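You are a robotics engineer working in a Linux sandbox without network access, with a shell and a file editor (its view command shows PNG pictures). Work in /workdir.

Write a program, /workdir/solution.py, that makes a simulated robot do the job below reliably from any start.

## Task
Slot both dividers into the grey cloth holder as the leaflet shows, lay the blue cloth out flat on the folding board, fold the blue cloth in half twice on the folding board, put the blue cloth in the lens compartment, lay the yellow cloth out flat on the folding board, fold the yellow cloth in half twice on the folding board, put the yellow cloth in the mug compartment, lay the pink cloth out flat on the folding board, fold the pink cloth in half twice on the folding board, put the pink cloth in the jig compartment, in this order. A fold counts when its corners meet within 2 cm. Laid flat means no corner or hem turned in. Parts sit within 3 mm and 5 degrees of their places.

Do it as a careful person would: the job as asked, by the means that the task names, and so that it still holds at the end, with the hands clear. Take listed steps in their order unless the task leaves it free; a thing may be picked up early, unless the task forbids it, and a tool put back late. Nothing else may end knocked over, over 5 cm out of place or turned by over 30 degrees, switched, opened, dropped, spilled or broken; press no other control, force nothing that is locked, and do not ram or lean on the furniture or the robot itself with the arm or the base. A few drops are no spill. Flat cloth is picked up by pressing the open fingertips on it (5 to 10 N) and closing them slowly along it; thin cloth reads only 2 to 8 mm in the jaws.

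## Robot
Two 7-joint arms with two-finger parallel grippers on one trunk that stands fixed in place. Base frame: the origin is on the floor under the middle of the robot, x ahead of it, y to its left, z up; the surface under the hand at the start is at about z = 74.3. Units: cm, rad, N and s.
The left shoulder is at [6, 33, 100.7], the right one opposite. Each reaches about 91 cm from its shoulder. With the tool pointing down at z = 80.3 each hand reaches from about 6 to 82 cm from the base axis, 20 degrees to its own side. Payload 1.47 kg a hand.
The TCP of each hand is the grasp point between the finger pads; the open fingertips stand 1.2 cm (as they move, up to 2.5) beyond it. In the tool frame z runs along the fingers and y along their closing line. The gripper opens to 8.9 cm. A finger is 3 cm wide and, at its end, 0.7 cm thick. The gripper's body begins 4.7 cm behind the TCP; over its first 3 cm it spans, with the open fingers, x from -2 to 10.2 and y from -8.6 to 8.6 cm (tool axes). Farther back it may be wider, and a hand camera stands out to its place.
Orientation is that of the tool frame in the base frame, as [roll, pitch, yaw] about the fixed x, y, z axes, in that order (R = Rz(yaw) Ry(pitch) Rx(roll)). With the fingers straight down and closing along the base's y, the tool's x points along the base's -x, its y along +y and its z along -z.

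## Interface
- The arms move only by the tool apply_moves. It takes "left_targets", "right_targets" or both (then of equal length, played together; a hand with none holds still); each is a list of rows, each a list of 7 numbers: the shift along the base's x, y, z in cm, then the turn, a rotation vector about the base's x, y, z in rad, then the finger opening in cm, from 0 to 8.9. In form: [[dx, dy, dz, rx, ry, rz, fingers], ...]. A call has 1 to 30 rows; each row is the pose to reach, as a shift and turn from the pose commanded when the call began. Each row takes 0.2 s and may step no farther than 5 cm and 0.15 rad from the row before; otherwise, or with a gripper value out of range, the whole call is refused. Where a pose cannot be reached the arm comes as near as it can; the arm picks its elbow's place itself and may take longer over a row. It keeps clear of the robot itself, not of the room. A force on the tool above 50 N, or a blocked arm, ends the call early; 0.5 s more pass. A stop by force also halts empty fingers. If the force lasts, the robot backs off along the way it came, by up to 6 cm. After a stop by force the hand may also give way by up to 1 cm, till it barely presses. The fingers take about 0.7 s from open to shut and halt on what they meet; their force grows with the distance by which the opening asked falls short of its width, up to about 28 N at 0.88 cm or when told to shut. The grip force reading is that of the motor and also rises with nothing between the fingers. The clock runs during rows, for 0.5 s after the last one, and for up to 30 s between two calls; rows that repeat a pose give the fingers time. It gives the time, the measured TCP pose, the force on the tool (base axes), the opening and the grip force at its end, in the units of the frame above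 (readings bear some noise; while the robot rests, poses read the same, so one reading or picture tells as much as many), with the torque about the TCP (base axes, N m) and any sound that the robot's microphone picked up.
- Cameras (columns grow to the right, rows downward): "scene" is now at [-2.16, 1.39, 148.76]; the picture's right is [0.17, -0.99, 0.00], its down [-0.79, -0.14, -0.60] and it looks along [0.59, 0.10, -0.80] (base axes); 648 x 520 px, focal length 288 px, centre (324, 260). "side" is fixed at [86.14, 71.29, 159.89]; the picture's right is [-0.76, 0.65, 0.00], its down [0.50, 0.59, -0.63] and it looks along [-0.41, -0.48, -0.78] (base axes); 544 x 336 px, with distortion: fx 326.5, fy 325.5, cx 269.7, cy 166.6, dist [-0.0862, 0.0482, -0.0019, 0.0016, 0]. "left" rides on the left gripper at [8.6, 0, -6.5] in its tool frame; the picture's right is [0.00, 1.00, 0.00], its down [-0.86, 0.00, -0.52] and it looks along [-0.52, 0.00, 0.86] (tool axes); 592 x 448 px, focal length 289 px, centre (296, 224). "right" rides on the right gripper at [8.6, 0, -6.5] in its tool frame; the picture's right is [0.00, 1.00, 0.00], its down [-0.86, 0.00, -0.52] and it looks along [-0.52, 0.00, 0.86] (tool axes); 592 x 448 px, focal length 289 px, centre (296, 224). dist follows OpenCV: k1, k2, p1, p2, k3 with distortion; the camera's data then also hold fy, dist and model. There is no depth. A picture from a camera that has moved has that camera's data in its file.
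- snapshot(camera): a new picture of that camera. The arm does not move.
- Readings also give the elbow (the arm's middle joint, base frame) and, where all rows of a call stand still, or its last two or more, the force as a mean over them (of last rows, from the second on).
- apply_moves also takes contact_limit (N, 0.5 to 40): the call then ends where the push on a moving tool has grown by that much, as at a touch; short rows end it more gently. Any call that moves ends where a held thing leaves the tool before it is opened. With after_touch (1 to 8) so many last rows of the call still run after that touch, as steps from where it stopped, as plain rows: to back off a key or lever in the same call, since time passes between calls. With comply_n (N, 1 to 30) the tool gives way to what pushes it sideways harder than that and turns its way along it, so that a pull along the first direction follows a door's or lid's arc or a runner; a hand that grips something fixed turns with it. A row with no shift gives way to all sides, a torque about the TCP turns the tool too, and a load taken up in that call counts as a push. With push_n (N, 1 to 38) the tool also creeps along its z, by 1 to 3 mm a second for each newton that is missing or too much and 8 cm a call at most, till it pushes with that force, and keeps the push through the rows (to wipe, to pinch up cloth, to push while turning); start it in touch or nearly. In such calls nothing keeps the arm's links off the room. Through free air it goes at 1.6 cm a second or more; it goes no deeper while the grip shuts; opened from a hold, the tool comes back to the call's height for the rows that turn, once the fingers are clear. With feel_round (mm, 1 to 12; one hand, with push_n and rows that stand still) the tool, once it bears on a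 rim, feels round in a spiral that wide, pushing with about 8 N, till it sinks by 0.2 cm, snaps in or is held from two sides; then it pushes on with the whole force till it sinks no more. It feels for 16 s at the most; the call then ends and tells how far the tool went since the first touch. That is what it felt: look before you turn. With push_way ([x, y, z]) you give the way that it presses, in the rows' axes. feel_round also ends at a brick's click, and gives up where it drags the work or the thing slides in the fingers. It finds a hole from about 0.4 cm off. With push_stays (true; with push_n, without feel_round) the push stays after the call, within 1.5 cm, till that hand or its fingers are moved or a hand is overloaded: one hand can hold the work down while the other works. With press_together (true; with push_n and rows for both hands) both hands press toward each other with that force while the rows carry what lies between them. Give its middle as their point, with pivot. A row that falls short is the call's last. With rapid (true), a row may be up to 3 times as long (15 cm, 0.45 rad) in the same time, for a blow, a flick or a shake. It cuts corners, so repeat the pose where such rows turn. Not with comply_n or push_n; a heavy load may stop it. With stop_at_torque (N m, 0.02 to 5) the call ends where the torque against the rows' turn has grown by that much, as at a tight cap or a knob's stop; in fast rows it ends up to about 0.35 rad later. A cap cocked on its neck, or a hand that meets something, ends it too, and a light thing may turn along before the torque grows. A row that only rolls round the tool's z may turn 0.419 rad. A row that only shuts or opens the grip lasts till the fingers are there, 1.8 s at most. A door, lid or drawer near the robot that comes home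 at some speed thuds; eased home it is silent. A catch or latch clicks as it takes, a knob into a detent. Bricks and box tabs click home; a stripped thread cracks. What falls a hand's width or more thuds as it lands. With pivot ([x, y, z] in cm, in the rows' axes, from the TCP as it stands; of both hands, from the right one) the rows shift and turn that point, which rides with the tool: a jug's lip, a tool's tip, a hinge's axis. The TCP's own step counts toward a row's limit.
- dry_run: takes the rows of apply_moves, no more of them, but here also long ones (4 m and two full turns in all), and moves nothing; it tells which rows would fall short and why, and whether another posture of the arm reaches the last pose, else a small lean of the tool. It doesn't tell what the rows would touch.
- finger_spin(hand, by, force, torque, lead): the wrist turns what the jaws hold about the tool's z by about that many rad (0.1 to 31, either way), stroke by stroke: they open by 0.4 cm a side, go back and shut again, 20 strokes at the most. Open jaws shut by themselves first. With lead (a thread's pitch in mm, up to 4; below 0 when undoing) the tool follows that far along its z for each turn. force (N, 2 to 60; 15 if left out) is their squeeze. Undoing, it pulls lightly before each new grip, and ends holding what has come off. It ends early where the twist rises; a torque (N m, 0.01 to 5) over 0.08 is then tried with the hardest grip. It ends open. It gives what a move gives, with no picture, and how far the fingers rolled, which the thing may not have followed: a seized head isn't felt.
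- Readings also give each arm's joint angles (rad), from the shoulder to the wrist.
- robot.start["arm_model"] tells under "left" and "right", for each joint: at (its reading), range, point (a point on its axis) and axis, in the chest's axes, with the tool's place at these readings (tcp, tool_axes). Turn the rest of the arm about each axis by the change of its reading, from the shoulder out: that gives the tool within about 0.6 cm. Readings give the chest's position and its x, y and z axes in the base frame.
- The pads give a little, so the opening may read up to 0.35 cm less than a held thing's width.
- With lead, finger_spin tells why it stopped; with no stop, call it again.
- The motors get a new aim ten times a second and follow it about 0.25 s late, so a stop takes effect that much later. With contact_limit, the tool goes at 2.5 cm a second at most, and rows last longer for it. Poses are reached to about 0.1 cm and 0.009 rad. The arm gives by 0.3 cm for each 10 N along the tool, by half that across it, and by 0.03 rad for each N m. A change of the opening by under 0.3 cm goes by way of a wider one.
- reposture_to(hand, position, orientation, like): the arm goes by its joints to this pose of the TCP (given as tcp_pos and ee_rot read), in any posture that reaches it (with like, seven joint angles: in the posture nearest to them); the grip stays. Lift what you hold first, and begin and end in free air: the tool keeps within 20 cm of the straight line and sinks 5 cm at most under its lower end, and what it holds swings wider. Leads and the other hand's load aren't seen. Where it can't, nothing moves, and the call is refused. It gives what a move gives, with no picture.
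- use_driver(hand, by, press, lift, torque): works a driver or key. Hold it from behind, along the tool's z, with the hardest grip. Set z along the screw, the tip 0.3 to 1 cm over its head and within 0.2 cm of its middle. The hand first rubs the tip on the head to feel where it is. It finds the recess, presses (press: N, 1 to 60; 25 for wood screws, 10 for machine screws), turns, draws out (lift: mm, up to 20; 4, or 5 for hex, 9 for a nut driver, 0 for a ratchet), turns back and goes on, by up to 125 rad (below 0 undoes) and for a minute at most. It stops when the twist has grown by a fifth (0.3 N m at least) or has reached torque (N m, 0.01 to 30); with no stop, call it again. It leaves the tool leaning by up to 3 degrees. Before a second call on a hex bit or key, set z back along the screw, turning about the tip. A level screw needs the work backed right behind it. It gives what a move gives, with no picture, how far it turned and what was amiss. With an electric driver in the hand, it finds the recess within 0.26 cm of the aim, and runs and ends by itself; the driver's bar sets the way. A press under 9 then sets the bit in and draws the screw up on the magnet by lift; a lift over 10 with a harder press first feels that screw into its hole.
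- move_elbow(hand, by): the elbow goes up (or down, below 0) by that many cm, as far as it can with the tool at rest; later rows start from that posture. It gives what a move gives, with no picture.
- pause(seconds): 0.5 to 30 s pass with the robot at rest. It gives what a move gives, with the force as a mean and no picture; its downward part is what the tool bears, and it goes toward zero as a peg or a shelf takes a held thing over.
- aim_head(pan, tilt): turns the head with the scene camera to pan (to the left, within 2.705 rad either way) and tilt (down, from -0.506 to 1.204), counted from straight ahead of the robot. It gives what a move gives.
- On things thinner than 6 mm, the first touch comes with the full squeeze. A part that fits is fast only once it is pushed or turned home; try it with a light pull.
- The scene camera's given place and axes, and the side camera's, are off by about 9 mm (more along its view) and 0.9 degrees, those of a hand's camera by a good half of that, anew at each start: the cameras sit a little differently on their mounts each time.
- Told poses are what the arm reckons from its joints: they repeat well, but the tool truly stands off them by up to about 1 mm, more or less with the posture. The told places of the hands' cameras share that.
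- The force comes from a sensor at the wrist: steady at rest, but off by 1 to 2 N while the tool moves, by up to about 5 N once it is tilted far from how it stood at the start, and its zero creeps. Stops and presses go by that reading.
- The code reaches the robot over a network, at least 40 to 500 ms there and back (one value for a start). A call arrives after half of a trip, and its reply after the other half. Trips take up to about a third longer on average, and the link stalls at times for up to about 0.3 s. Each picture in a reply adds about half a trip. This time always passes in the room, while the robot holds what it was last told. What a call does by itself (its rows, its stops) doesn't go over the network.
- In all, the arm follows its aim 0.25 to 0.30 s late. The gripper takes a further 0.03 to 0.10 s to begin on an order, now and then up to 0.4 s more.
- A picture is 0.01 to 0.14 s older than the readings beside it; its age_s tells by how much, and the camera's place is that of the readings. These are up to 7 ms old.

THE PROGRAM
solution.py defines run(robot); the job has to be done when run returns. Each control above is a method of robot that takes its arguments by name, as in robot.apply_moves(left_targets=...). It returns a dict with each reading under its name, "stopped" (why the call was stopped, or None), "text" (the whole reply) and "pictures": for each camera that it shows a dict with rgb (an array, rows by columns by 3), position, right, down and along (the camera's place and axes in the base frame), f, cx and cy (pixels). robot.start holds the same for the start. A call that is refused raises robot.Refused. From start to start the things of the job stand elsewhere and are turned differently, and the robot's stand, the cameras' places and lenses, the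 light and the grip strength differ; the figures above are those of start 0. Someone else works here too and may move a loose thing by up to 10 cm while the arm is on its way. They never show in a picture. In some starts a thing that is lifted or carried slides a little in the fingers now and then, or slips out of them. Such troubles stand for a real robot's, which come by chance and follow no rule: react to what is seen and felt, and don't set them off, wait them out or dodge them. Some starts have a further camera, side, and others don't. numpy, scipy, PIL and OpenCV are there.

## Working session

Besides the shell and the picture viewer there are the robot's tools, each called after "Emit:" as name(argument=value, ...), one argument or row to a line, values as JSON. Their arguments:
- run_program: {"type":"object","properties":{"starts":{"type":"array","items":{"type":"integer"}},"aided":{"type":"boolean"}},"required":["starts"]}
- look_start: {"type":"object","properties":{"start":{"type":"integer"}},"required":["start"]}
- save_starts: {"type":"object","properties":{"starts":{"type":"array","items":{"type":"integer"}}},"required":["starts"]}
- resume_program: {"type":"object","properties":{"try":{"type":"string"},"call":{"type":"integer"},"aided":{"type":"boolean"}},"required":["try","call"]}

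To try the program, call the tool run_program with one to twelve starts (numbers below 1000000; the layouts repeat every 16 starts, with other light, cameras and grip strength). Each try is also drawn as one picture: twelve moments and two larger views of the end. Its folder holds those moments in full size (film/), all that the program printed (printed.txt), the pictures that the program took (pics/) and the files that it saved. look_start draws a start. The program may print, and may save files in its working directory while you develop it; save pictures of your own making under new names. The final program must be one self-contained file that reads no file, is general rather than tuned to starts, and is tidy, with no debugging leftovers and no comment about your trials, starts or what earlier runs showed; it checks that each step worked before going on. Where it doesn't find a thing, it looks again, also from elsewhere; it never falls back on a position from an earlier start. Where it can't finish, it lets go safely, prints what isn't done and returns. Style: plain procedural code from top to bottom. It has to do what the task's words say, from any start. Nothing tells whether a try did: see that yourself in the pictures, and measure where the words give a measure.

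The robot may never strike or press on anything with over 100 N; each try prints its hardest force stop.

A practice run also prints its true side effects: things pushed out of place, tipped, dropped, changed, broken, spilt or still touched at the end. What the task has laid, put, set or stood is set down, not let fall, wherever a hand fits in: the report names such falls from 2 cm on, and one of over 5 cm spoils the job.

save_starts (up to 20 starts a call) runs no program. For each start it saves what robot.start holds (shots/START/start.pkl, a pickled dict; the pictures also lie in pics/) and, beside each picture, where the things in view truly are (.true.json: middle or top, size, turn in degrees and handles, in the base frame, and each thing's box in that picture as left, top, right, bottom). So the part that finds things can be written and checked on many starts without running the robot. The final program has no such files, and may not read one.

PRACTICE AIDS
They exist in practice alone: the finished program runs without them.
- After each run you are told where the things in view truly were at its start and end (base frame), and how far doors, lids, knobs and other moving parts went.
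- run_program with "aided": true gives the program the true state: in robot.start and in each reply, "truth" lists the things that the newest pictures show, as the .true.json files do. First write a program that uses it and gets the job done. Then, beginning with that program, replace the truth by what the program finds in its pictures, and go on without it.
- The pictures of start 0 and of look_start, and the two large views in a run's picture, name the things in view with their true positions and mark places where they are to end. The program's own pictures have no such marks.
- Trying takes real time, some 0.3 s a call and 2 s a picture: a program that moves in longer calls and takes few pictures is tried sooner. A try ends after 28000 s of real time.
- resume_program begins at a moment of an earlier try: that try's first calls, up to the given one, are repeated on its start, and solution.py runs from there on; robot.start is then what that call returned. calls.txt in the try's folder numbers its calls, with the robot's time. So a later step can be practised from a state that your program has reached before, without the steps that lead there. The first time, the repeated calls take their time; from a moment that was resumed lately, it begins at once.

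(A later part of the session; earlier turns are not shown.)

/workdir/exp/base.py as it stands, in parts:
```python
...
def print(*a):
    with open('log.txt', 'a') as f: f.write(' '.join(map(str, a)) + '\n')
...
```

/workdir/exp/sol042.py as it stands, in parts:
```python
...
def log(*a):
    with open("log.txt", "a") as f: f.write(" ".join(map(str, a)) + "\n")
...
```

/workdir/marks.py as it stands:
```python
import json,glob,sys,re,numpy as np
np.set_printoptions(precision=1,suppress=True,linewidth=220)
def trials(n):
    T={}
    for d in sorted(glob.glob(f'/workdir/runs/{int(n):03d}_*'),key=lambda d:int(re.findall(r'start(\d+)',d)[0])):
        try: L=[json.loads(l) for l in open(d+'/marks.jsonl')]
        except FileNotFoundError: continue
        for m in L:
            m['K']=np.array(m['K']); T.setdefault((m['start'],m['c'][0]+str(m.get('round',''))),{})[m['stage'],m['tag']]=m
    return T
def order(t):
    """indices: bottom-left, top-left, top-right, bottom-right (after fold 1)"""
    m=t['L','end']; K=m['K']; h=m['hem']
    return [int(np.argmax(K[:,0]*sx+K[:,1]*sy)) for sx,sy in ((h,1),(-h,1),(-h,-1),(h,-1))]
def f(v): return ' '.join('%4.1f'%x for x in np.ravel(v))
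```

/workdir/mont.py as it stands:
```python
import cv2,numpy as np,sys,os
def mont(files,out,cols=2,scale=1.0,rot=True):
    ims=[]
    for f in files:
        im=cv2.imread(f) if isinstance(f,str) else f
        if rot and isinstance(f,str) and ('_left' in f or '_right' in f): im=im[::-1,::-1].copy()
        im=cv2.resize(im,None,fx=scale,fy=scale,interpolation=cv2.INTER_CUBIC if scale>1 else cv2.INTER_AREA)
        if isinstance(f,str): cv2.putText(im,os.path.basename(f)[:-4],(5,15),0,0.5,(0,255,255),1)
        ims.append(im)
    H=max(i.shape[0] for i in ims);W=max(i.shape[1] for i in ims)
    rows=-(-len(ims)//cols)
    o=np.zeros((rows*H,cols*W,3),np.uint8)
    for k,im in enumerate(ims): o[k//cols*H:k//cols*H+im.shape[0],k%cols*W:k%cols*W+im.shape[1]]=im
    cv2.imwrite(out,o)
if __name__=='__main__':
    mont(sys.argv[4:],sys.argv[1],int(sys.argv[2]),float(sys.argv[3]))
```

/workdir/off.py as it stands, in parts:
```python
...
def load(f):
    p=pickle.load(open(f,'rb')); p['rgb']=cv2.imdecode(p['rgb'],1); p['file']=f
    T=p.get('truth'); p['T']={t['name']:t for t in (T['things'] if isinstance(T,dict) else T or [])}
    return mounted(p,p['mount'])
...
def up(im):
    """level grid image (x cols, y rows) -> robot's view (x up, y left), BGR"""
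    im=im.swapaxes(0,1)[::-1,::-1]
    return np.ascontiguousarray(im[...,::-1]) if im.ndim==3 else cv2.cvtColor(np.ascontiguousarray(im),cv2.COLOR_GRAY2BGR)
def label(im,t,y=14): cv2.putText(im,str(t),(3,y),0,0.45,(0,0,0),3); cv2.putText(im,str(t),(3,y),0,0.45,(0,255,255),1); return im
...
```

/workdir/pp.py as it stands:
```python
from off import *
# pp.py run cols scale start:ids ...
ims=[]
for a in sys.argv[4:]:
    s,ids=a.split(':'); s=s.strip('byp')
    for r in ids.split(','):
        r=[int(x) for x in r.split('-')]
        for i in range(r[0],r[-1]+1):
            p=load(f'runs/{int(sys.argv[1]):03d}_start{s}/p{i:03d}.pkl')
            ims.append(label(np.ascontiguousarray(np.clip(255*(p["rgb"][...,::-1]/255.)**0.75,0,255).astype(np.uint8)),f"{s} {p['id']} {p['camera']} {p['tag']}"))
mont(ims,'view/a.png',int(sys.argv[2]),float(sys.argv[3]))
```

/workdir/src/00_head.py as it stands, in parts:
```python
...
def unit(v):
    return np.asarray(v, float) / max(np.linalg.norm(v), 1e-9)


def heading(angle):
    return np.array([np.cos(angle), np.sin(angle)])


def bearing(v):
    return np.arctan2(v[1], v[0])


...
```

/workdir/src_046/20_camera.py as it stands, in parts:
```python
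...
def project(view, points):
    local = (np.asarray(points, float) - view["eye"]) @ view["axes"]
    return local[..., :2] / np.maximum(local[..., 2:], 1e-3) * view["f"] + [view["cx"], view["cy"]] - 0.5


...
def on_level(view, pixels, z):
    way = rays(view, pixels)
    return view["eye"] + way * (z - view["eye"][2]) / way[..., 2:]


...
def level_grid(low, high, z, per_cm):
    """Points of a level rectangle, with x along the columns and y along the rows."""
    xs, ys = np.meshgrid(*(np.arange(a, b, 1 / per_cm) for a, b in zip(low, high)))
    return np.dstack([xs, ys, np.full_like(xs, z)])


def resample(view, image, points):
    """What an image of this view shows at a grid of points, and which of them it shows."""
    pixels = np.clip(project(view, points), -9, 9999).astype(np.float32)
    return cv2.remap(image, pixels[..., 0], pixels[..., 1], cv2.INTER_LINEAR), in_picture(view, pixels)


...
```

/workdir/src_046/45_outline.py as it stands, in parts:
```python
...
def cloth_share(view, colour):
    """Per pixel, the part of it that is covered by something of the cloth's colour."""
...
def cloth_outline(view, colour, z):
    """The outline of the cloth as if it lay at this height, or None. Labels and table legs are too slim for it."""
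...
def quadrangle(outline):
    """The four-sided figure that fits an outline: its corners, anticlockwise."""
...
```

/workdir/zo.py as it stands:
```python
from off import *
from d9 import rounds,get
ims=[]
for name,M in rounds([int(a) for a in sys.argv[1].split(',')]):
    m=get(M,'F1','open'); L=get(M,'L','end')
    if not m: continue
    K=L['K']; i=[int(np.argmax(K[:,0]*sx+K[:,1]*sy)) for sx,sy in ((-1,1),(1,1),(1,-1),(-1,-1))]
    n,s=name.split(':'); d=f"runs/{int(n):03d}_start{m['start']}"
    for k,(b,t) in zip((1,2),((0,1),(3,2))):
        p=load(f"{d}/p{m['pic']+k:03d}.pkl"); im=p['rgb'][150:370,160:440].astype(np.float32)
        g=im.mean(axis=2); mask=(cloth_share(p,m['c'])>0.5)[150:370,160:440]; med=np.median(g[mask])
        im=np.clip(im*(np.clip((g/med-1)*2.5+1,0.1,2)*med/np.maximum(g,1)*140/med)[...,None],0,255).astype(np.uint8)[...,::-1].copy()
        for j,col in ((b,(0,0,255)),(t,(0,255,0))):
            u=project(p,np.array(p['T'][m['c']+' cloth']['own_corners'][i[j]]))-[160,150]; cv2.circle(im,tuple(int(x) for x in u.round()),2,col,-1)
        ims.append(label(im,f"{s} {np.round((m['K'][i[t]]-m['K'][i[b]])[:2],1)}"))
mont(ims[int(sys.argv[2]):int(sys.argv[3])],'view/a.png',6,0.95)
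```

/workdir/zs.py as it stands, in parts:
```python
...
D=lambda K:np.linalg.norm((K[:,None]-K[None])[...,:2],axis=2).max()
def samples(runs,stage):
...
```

View /workdir/view/b.png

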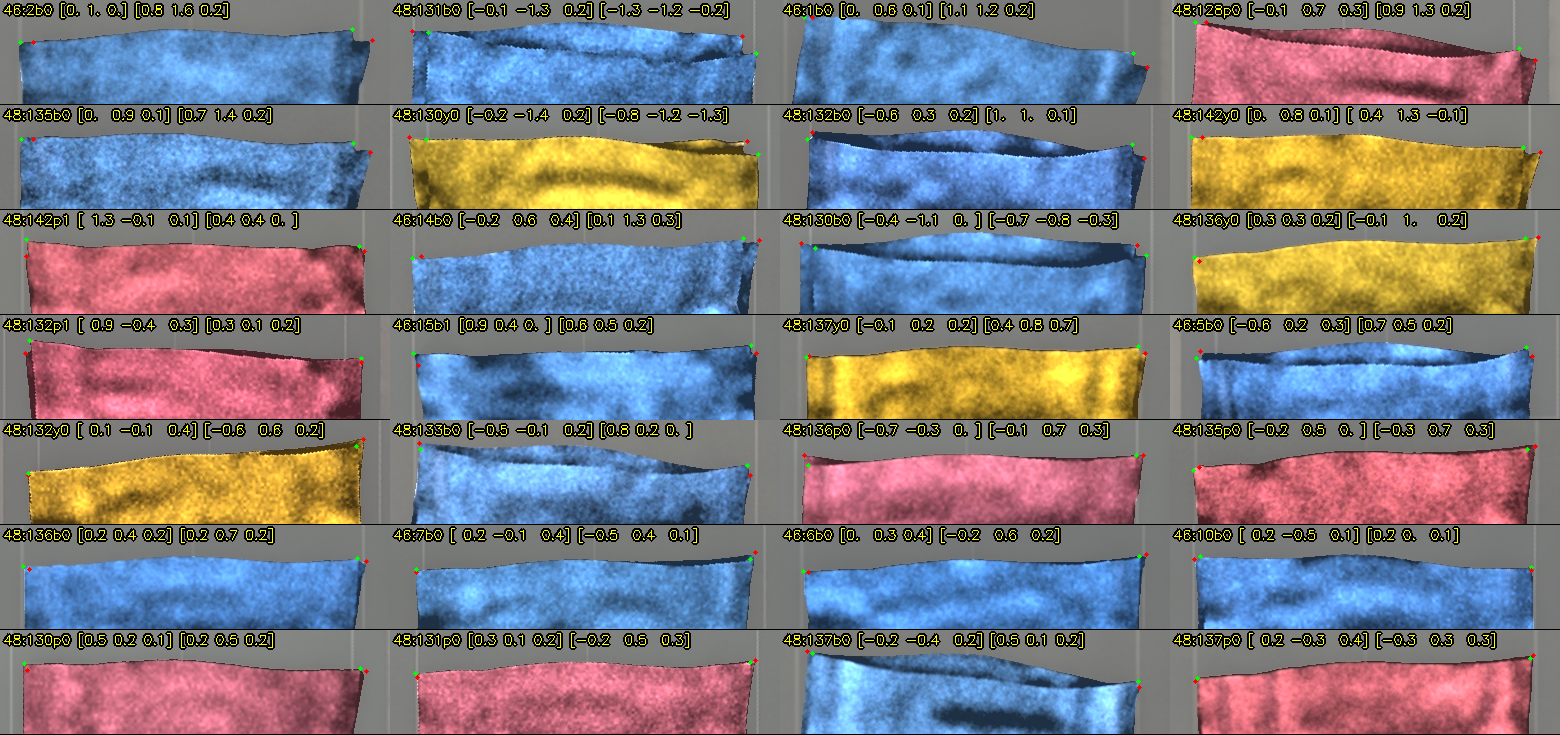

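View /workdir/view/a.png

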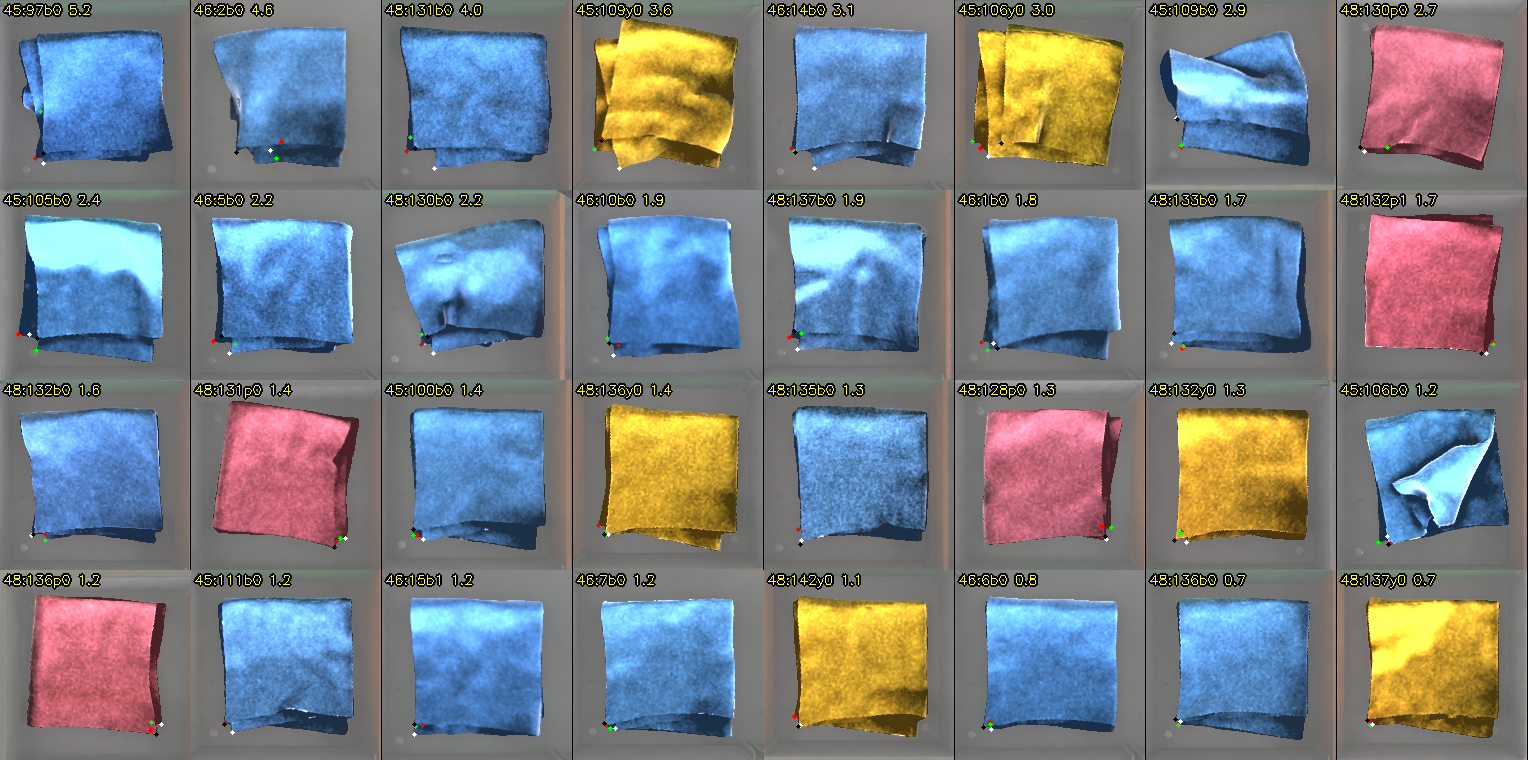

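```bash
cd /workdir && python3 st.py 42 v | cut -c1-150; grep -h "shake_out>pinch\|pinch>work" runs/042_start*/log.txt | grep -A1 shake_out | grep work_fingers | sed 's/.*o=/o=/' | tr '\n' ' '
```

```text
  0b0 f47s65s86 1.00 F1 -0.9  0.4 |-0.3  0.8 z0.5 F2 -0.8  0.1 z1.9 D 1.5 S 2.5 (2.6) @488
  0y0 f32s56 0.98 F1 -0.4 -0.3 |-0.7  0.3 z0.9 F2 -0.3  0.0 z0.6 D 3.1 @770
  0y1 u28u32t49s55s62t64s65t71s72t81s82s94t95t94s93s92 @1429
  1b0 f53t93s98 0.99 F1  0.1 -0.5 |-0.6  1.2 z0.9 F2  0.3 -0.4 z1.1 D 1.1 S 1.3 (1.3) @469
  1y0 f32s59s63t89s91 0.99 F1 -0.4 -0.3 |-0.1  0.2 z0.7 F2 -0.8  0.0 z1.0 D 0.8 S 1.6 (1.7) @877
  1p0 f99t91s92 1.00 abort  5.4  9.9  6.7 -13.4 @1051
  1p1        1.00 F1 -0.1  0.1 |-0.5  0.5 z1.2 F2  0.4 -0.5 z0.9 D 0.8 S 1.3 (1.3) @1240
  2b0 f44s67t73s75t95s98 0.99 F1 -0.5  0.9 |-0.2  1.1 z1.2 F2  0.6 -0.2 z1.0 D 0.9 S 1.0 (1.2) @615
  2y0 f32s63 1.00 F1 -0.2  0.9 |-0.2  1.4 z0.6 F2  0.8  0.2 z0.4 D 1.1 S 1.1 (1.1) @907
  2p0 f99t92s92 1.00 abort  1.7 11.7  5.6 -13.7 @1073
  2p1        1.00 abort  5.1  9.4  7.3 -12.5 @1139
  2p2        1.00 abort  1.9 12.1  6.5 -13.3 @1206
  2p3        1.00 abort  1.8 11.9  6.2 -13.5 @1270
  3b0 f50s89 0.99 F1 -0.3 -0.1 | 0.0  0.5 z0.5 F2 -0.9 -0.1 z1.0 D 0.9 S 1.2 (1.3) @461
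  3y0 f33t59s59s68t78s79t91s90 0.98 F1  0.7 -0.6 |-1.4  0.0 z0.5 F2 -0.9 -0.8 z1.3 D 3.0 S 2.7 (2.8) @979
  3p0 f53t83s83 1.00 F1  0.2 -0.7 |-0.2  1.1 z0.9 F2 -0.3 -0.5 z1.4 D 0.7 S 1.0 (1.3) @1267
  4b0 f50t94s96s97 0.98 F1  0.2 -1.6 |-1.0 -0.5 z1.0 @592
  4b1 u51t44s43t70s84t81s87s86t89s89t82s89s90t89s89 0.96 F1 -2.9 -1.2 | 0.2  0.8 z0.6 F2 -0.3  0.8 z1.4 D 3.1 @1402
  6b0 f50t87s93s98 0.99 F1  0.6  0.5 |-0.9  0.2 z0.9 F2  0.4 -1.0 z0.7 D 1.6 S 1.9 (1.9) @589
  6y0 f32s60s94t98s99 1.00 F1 -0.2 -0.3 | 0.3  0.4 z0.5 @900
  6y1 s27t27s28s31s31t32t33s33s34s34 @1430
  8b0 f47s97 1.00 F1 -0.3 -0.5 |-0.3 -0.2 z0.7 F2 -1.2  0.2 z0.6 D 1.3 S 1.6 (1.6) @471
  8y0 f33s54 0.97 F1 -0.1  0.1 |-0.5  5.3 z0.3 @616
  8y1 s28s30t32s33s37t37s38t40s38s40t39s37t37s39s39t39s41 @1444
 10b0 f52t68s69 1.00 F1 -0.3  0.4 | 0.6  1.0 z0.8 F2  0.2  0.9 z1.1 D 0.9 S 1.4 (1.6) @577
 10y0 f31t76s84t80s81s88t87s88t97s98 0.99 abort  2.6  9.9  3.5 -10.0 @1138
 10y1        0.99 abort  4.4  9.8  4.4 -10.2 @1215
 10y2        0.98 abort  4.3  9.8  4.2 -10.2 @1291
 11b0 f52t97s98 0.99 abort  5.4 12.0  1.8 -12.9 @333
 11b1        1.00 F1 -0.4 -0.6 |-0.6 -0.2 z1.2 F2 -1.0  0.1 z0.6 D 1.0 S 5.3 (8.2) @525
 11b2 u27t28s31t37s37s39t39s39t63s64t64s67t64s66s73t70s72t94 0.94 abort  3.8 11.5  3.0 -11.2 @1321
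 13b0 f52t75s76t77s79 0.99 F1 -0.8  0.2 |-0.2  0.6 z0.8 F2 -7.1  5.8 z0.9 D 9.2 @577
 13b1 u27t34s34s35t28s30s55t61s65s77t82s82s77t78s79s77t77 @1381
 15b0 f49t92s94 1.00 F1 -0.6  1.0 |-0.3  0.9 z0.8 F2  1.1 -0.1 z0.7 D 1.1 S 1.5 (1.5) @464
 15y0 f34s70s68t72s76s67t71s74s86 0.97 F1 -1.8 -0.9 | 1.2 -0.9 z1.0 F2 -2.7  1.0 z1.6 D 2.9 @1005
 15y1 u28t31s31t31t33t34s34s28t30s35t48s50 @1430
o=0.52 g=18.1 T=[0.03, -0.11, -0.02] j=[0.03, 0.54, 0.49, 1.99, -0.38, 0.7, -0.81] o=0.88 g=13.8 T=[-0.02, -0.08, -0.03] j=[-0.1, 0.36, 0.58, 2.29, -0.36, 0.58, -0.82] o=0.79 g=8.1 T=[-0.03, -0.02, 0.02] j=[0.34, 0.05, -0.09, 2.65, 0.01, 0.44, 0.24] o=0.76 g=6.7 T=[-0.13, -0.03, 0.01] j=[0.45, 0.1, -0.17, 2.6, 0.04, 0.44, -1.32] o=0.47 g=4.3 T=[0.1, 0.09, -0.01] j=[-2.04, -0.78, 2.36, 1.78, 0.7, 0.88, -1.57] o=0.76 g=17.3 T=[0.11, -0.09, 0.0] j=[0.41, 0.4, 0.24, 2.15, -0.17, 0.59, -0.79] o=0.85 g=15.0 T=[0.04, 0.04, 0.0] j=[-1.87, -0.71, 2.34, 1.92, 0.7, 0.81, -1.48] o=0.43 g=25.3 T=[0.07, 0.12, -0.01] j=[0.38, 0.47, 0.22, 2.05, -0.17, 0.63, -0.86] 
```

```bash
cd /workdir
cat > t12.py <<'E'
from zs import *
P=dict(thr=0.012,noise=1.5,lev=0.72,arm=3.0)
def layer_tips(view, colour, corner, outward):
    points = level_grid(corner[:2] - 7, corner[:2] + 7, corner[2], 15)
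    share = cloth_share(view, colour)
    light = resample(view, np.log(view["rgb"].astype(np.float32).max(axis=2) + 5), points)[0]
    covered = resample(view, share, points)[0] > 0.5
    inner = cv2.erode(covered.astype(np.uint8), np.ones((7, 7))) > 0
    detail = cv2.GaussianBlur(light, (0, 0), 1.2) - cv2.GaussianBlur(light, (0, 0), 3.5)
    slopes = np.dstack(np.gradient(detail)[::-1])
    slopes /= max(P['thr'], P['noise'] * 1.48*np.median(np.abs(slopes[inner])))
    P['n']=1.48*np.median(np.abs(np.dstack(np.gradient(detail)[::-1])[inner]))
    slopes[~inner] = 8 * np.dstack(np.gradient(cv2.GaussianBlur(np.float32(covered), (0, 0), 1.2))[::-1])[~inner]
    arms = np.zeros((2, *light.shape))
    for arm, side in zip(arms, (1, -1)):
        for angle in outward + side * np.pi / 4 + np.linspace(-0.4, 0.4, 13):
            line = np.zeros((101, 101), np.float32)
            cv2.line(line, (50, 50), np.int32(50.5 + 15*P['arm'] * heading(angle + side * np.pi / 2)), 1)
            np.maximum(arm, cv2.filter2D(np.clip(-slopes @ heading(angle), 0, 1), -1, line / line.sum()), out=arm)
    P['arms']=arms
    return points[(arms.min(axis=0) > P['lev']) & (np.linalg.norm(points-corner,axis=2)<4.5), :2]
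def cases(runs,stage):
    for name,c,p,K in samples(runs,stage):
        z=74.3+(0.4 if stage=='F1' else 0.7)
        o=cloth_outline(p,c,z)
        if o is None: continue
        F=quadrangle(o)
        for G in ([K[:2],K[2:]] if stage=='F1' else [K]):
            if D(G)>6: continue
            j=np.linalg.norm(F-G[:,:2].mean(0),axis=1).argmin()
            yield name,c,p,G,np.append(F[j],z),bearing(unit(F[j]-F[j-1])+unit(F[j]-F[(j+1)%4]))
def show(name,c,p,G,corner,out,k=19,half=5):
    T=layer_tips(p,c,corner,out); est=D(T[::max(1,len(T)//300)]) if len(T) else -1
    mid=corner[:2]-1.5*heading(out)
    pts=level_grid(mid-half,mid+half,corner[2],k); im=resample(p,p['rgb'].astype(np.float32),pts)[0]; mask=resample(p,cloth_share(p,c),pts)[0]>0.5
    g=im.mean(axis=2); med=np.median(g[mask])
    im=np.clip(np.where(mask[...,None],np.clip((g/med-1)*2.5+1,0.2,2)[...,None]*np.array([130,130,130]),[60,90,60]),0,255).astype(np.uint8)
    for q in T:
        u=((q-mid+half)*k).round().astype(int)
        if u.min()>=0 and u.max()<len(im): im[u[1],u[0]]=(0,200,255)
    for q in G:
        u=(on_level(p,project(p,q),corner[2])[:2]-mid+half)*k; cv2.circle(im,tuple(int(x) for x in u.round()),2,(255,0,0),-1)
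    return D(G),est,label(label(up(im),f"{name} {P['n']:.4f}"),f"{D(G):.1f} est {est:.1f}",30)
if __name__=='__main__':
    for a in sys.argv[3:]: P[a.split('=')[0]]=float(a.split('=')[1])
    R=sorted((show(*x) for x in cases([int(a) for a in sys.argv[1].split(',')],sys.argv[2])),key=lambda r:-r[0])
    print(' '.join(f'{a:.1f}/{b:.1f}' for a,b,_ in R)); mont([r[2] for r in R[:40]],'view/a.png',8,1)
E
python3 t12.py 45,46,48 F2 thr=0.005
```

```text
5.3/3.0 4.3/4.2 3.4/3.1 2.9/3.0 2.9/1.0 2.8/4.1 2.2/2.9 2.2/3.1 2.2/0.7 2.1/1.4 1.8/1.3 1.7/0.8 1.7/1.9 1.6/1.8 1.5/1.2 1.5/4.7 1.5/1.1 1.4/1.7 1.4/1.3 1.4/1.6 1.4/0.9 1.3/0.7 1.3/3.2 1.3/1.1 1.2/0.8 1.2/0.8 1.2/1.8 1.2/4.7 1.1/0.8 1.0/1.1 1.0/1.2 0.9/1.0 0.9/1.4 0.8/0.9 0.8/1.2 0.8/0.7 0.7/3.8 0.7/0.7 0.4/0.7
```

View /workdir/view/a.png

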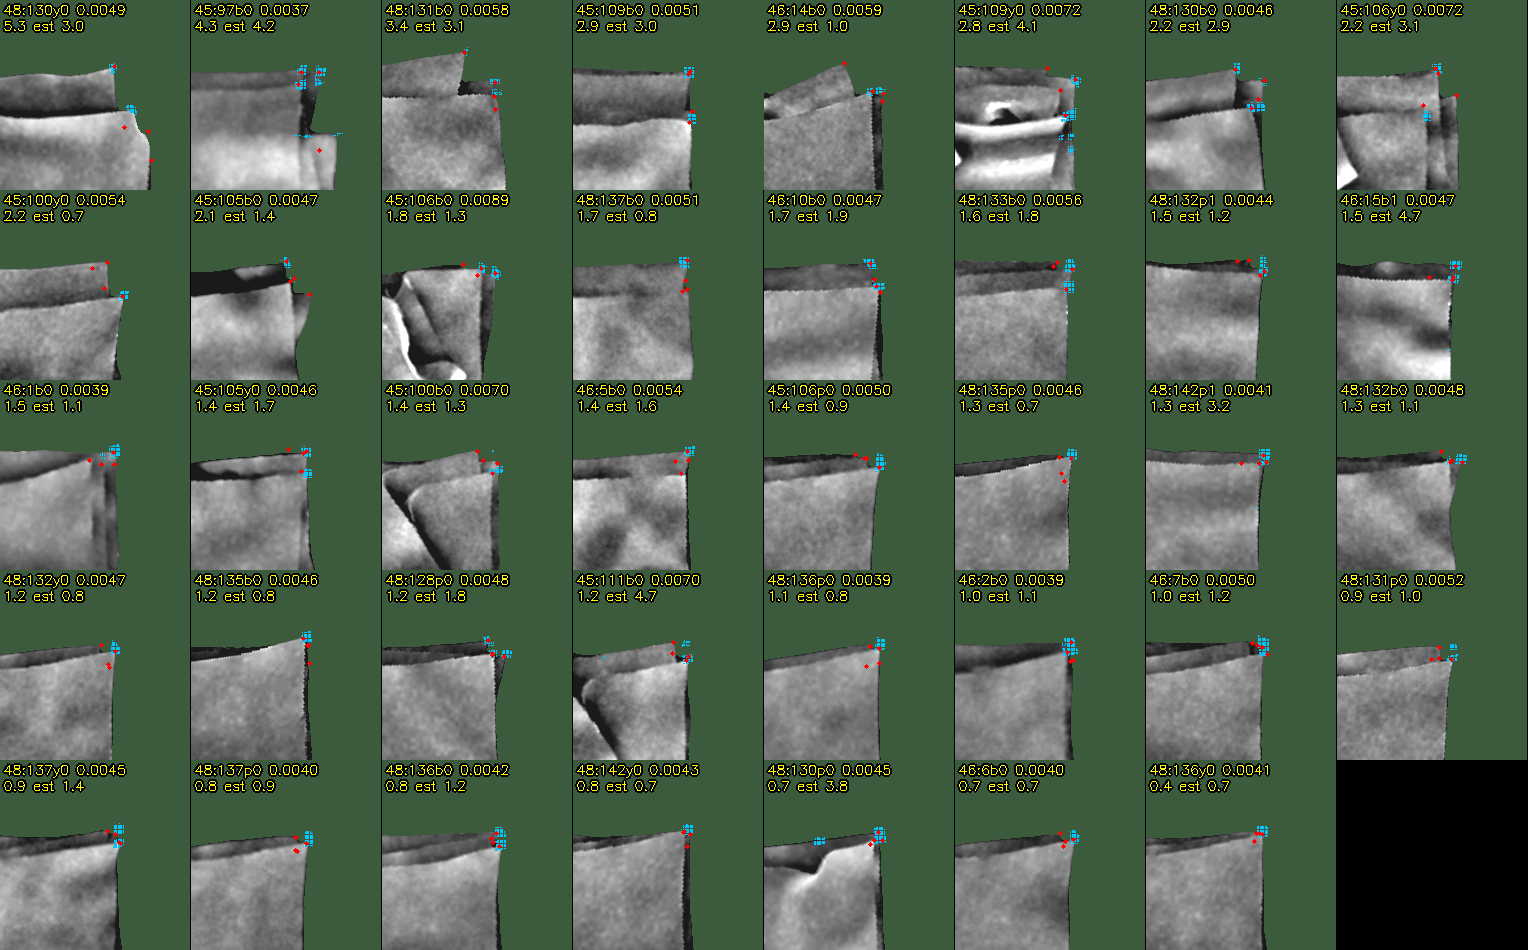

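```bash
cd /workdir && for a in "048_start141 72" "048_start129 92" "048_start143 45" "045_start108 72"; do set -- $a; echo $1; grep "photo" runs/$1/log.txt | awk -v c=$2 '{n=substr($1,2)+0; if(n>c && k++<7) printf "%s:%s:%s ", $1,$3,$4}'; echo; done; python3 - <<'E'
import sys
sys.argv=['x']
from off import *
for d,c in (("048_start141","orange"),("048_start129","orange"),("048_start143","green"),("045_start108","orange")):
    for f in sorted(glob.glob(f'runs/{d}/p0*.pkl'))[::-1]:
        p=load(f); t=[t for n,t in p['T'].items() if c in n and 'divider' in n]
        if t: print(d,f[-8:],t[0]); break
print({n:(t.get('centre') or t.get('top'),t.get('size')) for n,t in load('runs/048_start143/p001.pkl')['T'].items()})
E
```

```text
048_start141
#75:p021:scene #76:p022:scene #77:p023:scene #78:p024:scene #79:p025:scene #81:p026:right #83:p027:right 
048_start129
#95:p022:scene #97:p023:right #99:p024:right #101:p025:right #103:p026:scene #105:p027:right #107:p028:right 
048_start143
#48:p017:scene #50:p018:right #52:p019:right #54:p020:right #56:p021:scene #58:p022:right #60:p023:right 
045_start108
#77:p023:scene #79:p024:right #81:p025:right #83:p026:right #85:p027:scene #87:p028:right #89:p029:right 
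048_start141 p090.pkl {'name': 'orange divider', 'centre': [47.5, -68.6, 74.6], 'size': [33.8, 0.4, 4.5], 'yaw': -90.0, 'tilt': 90, 'foot_top_z': [74.4, 74.8]}
048_start129 p049.pkl {'name': 'orange divider', 'centre': [46.2, -38.5, 74.6], 'size': [33.8, 0.4, 4.5], 'yaw': -103.0, 'tilt': 90, 'foot_top_z': [74.4, 74.8]}
048_start143 p044.pkl {'name': 'green divider', 'centre': [71.4, 2.7, 75.3], 'size': [33.8, 0.4, 4.5], 'yaw': -75.0, 'tilt': 89, 'foot_top_z': [74.3, 76.4]}
045_start108 p050.pkl {'name': 'orange divider', 'centre': [71.3, 13.3, 75.8], 'size': [33.8, 0.4, 4.5], 'yaw': -88.0, 'tilt': 90, 'foot_top_z': [75.6, 76.0]}
{'green divider': ([74.0, 2.9, 76.6], [33.8, 0.4, 4.5]), 'orange divider': ([78.0, 3.5, 76.6], [33.8, 0.4, 4.5]), 'blue cloth': ([50.0, 34.2, 76.0], None), 'folding board': ([55.0, 3.5, 74.3], [32.0, 32.0]), 'lens compartment': ([48.9, -24.9, 74.4], [16.6, 16.6]), 'yellow cloth': ([59.8, 33.5, 75.5], None), 'mug compartment': ([48.9, -42.1, 74.4], [16.6, 16.6]), 'pink cloth': ([75.5, 34.7, 75.2], None), 'jig compartment': ([66.1, -24.9, 74.4], [16.6, 16.6])}
```

```bash
cd /workdir && python3 pp.py 48 4 0.66 141:21,26,29 129:22,23 143:17,18,19; cp view/a.png view/b.png; python3 pp.py 45 4 0.66 108:23,24; python3 - <<'E'
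import cv2,numpy as np
a,b=cv2.imread('view/b.png'),cv2.imread('view/a.png'); w=max(a.shape[1],b.shape[1])
cv2.imwrite('view/a.png',np.vstack([np.pad(x,((0,0),(0,w-x.shape[1]),(0,0))) for x in (a,b)]))
E
```

```text
(no output)
```

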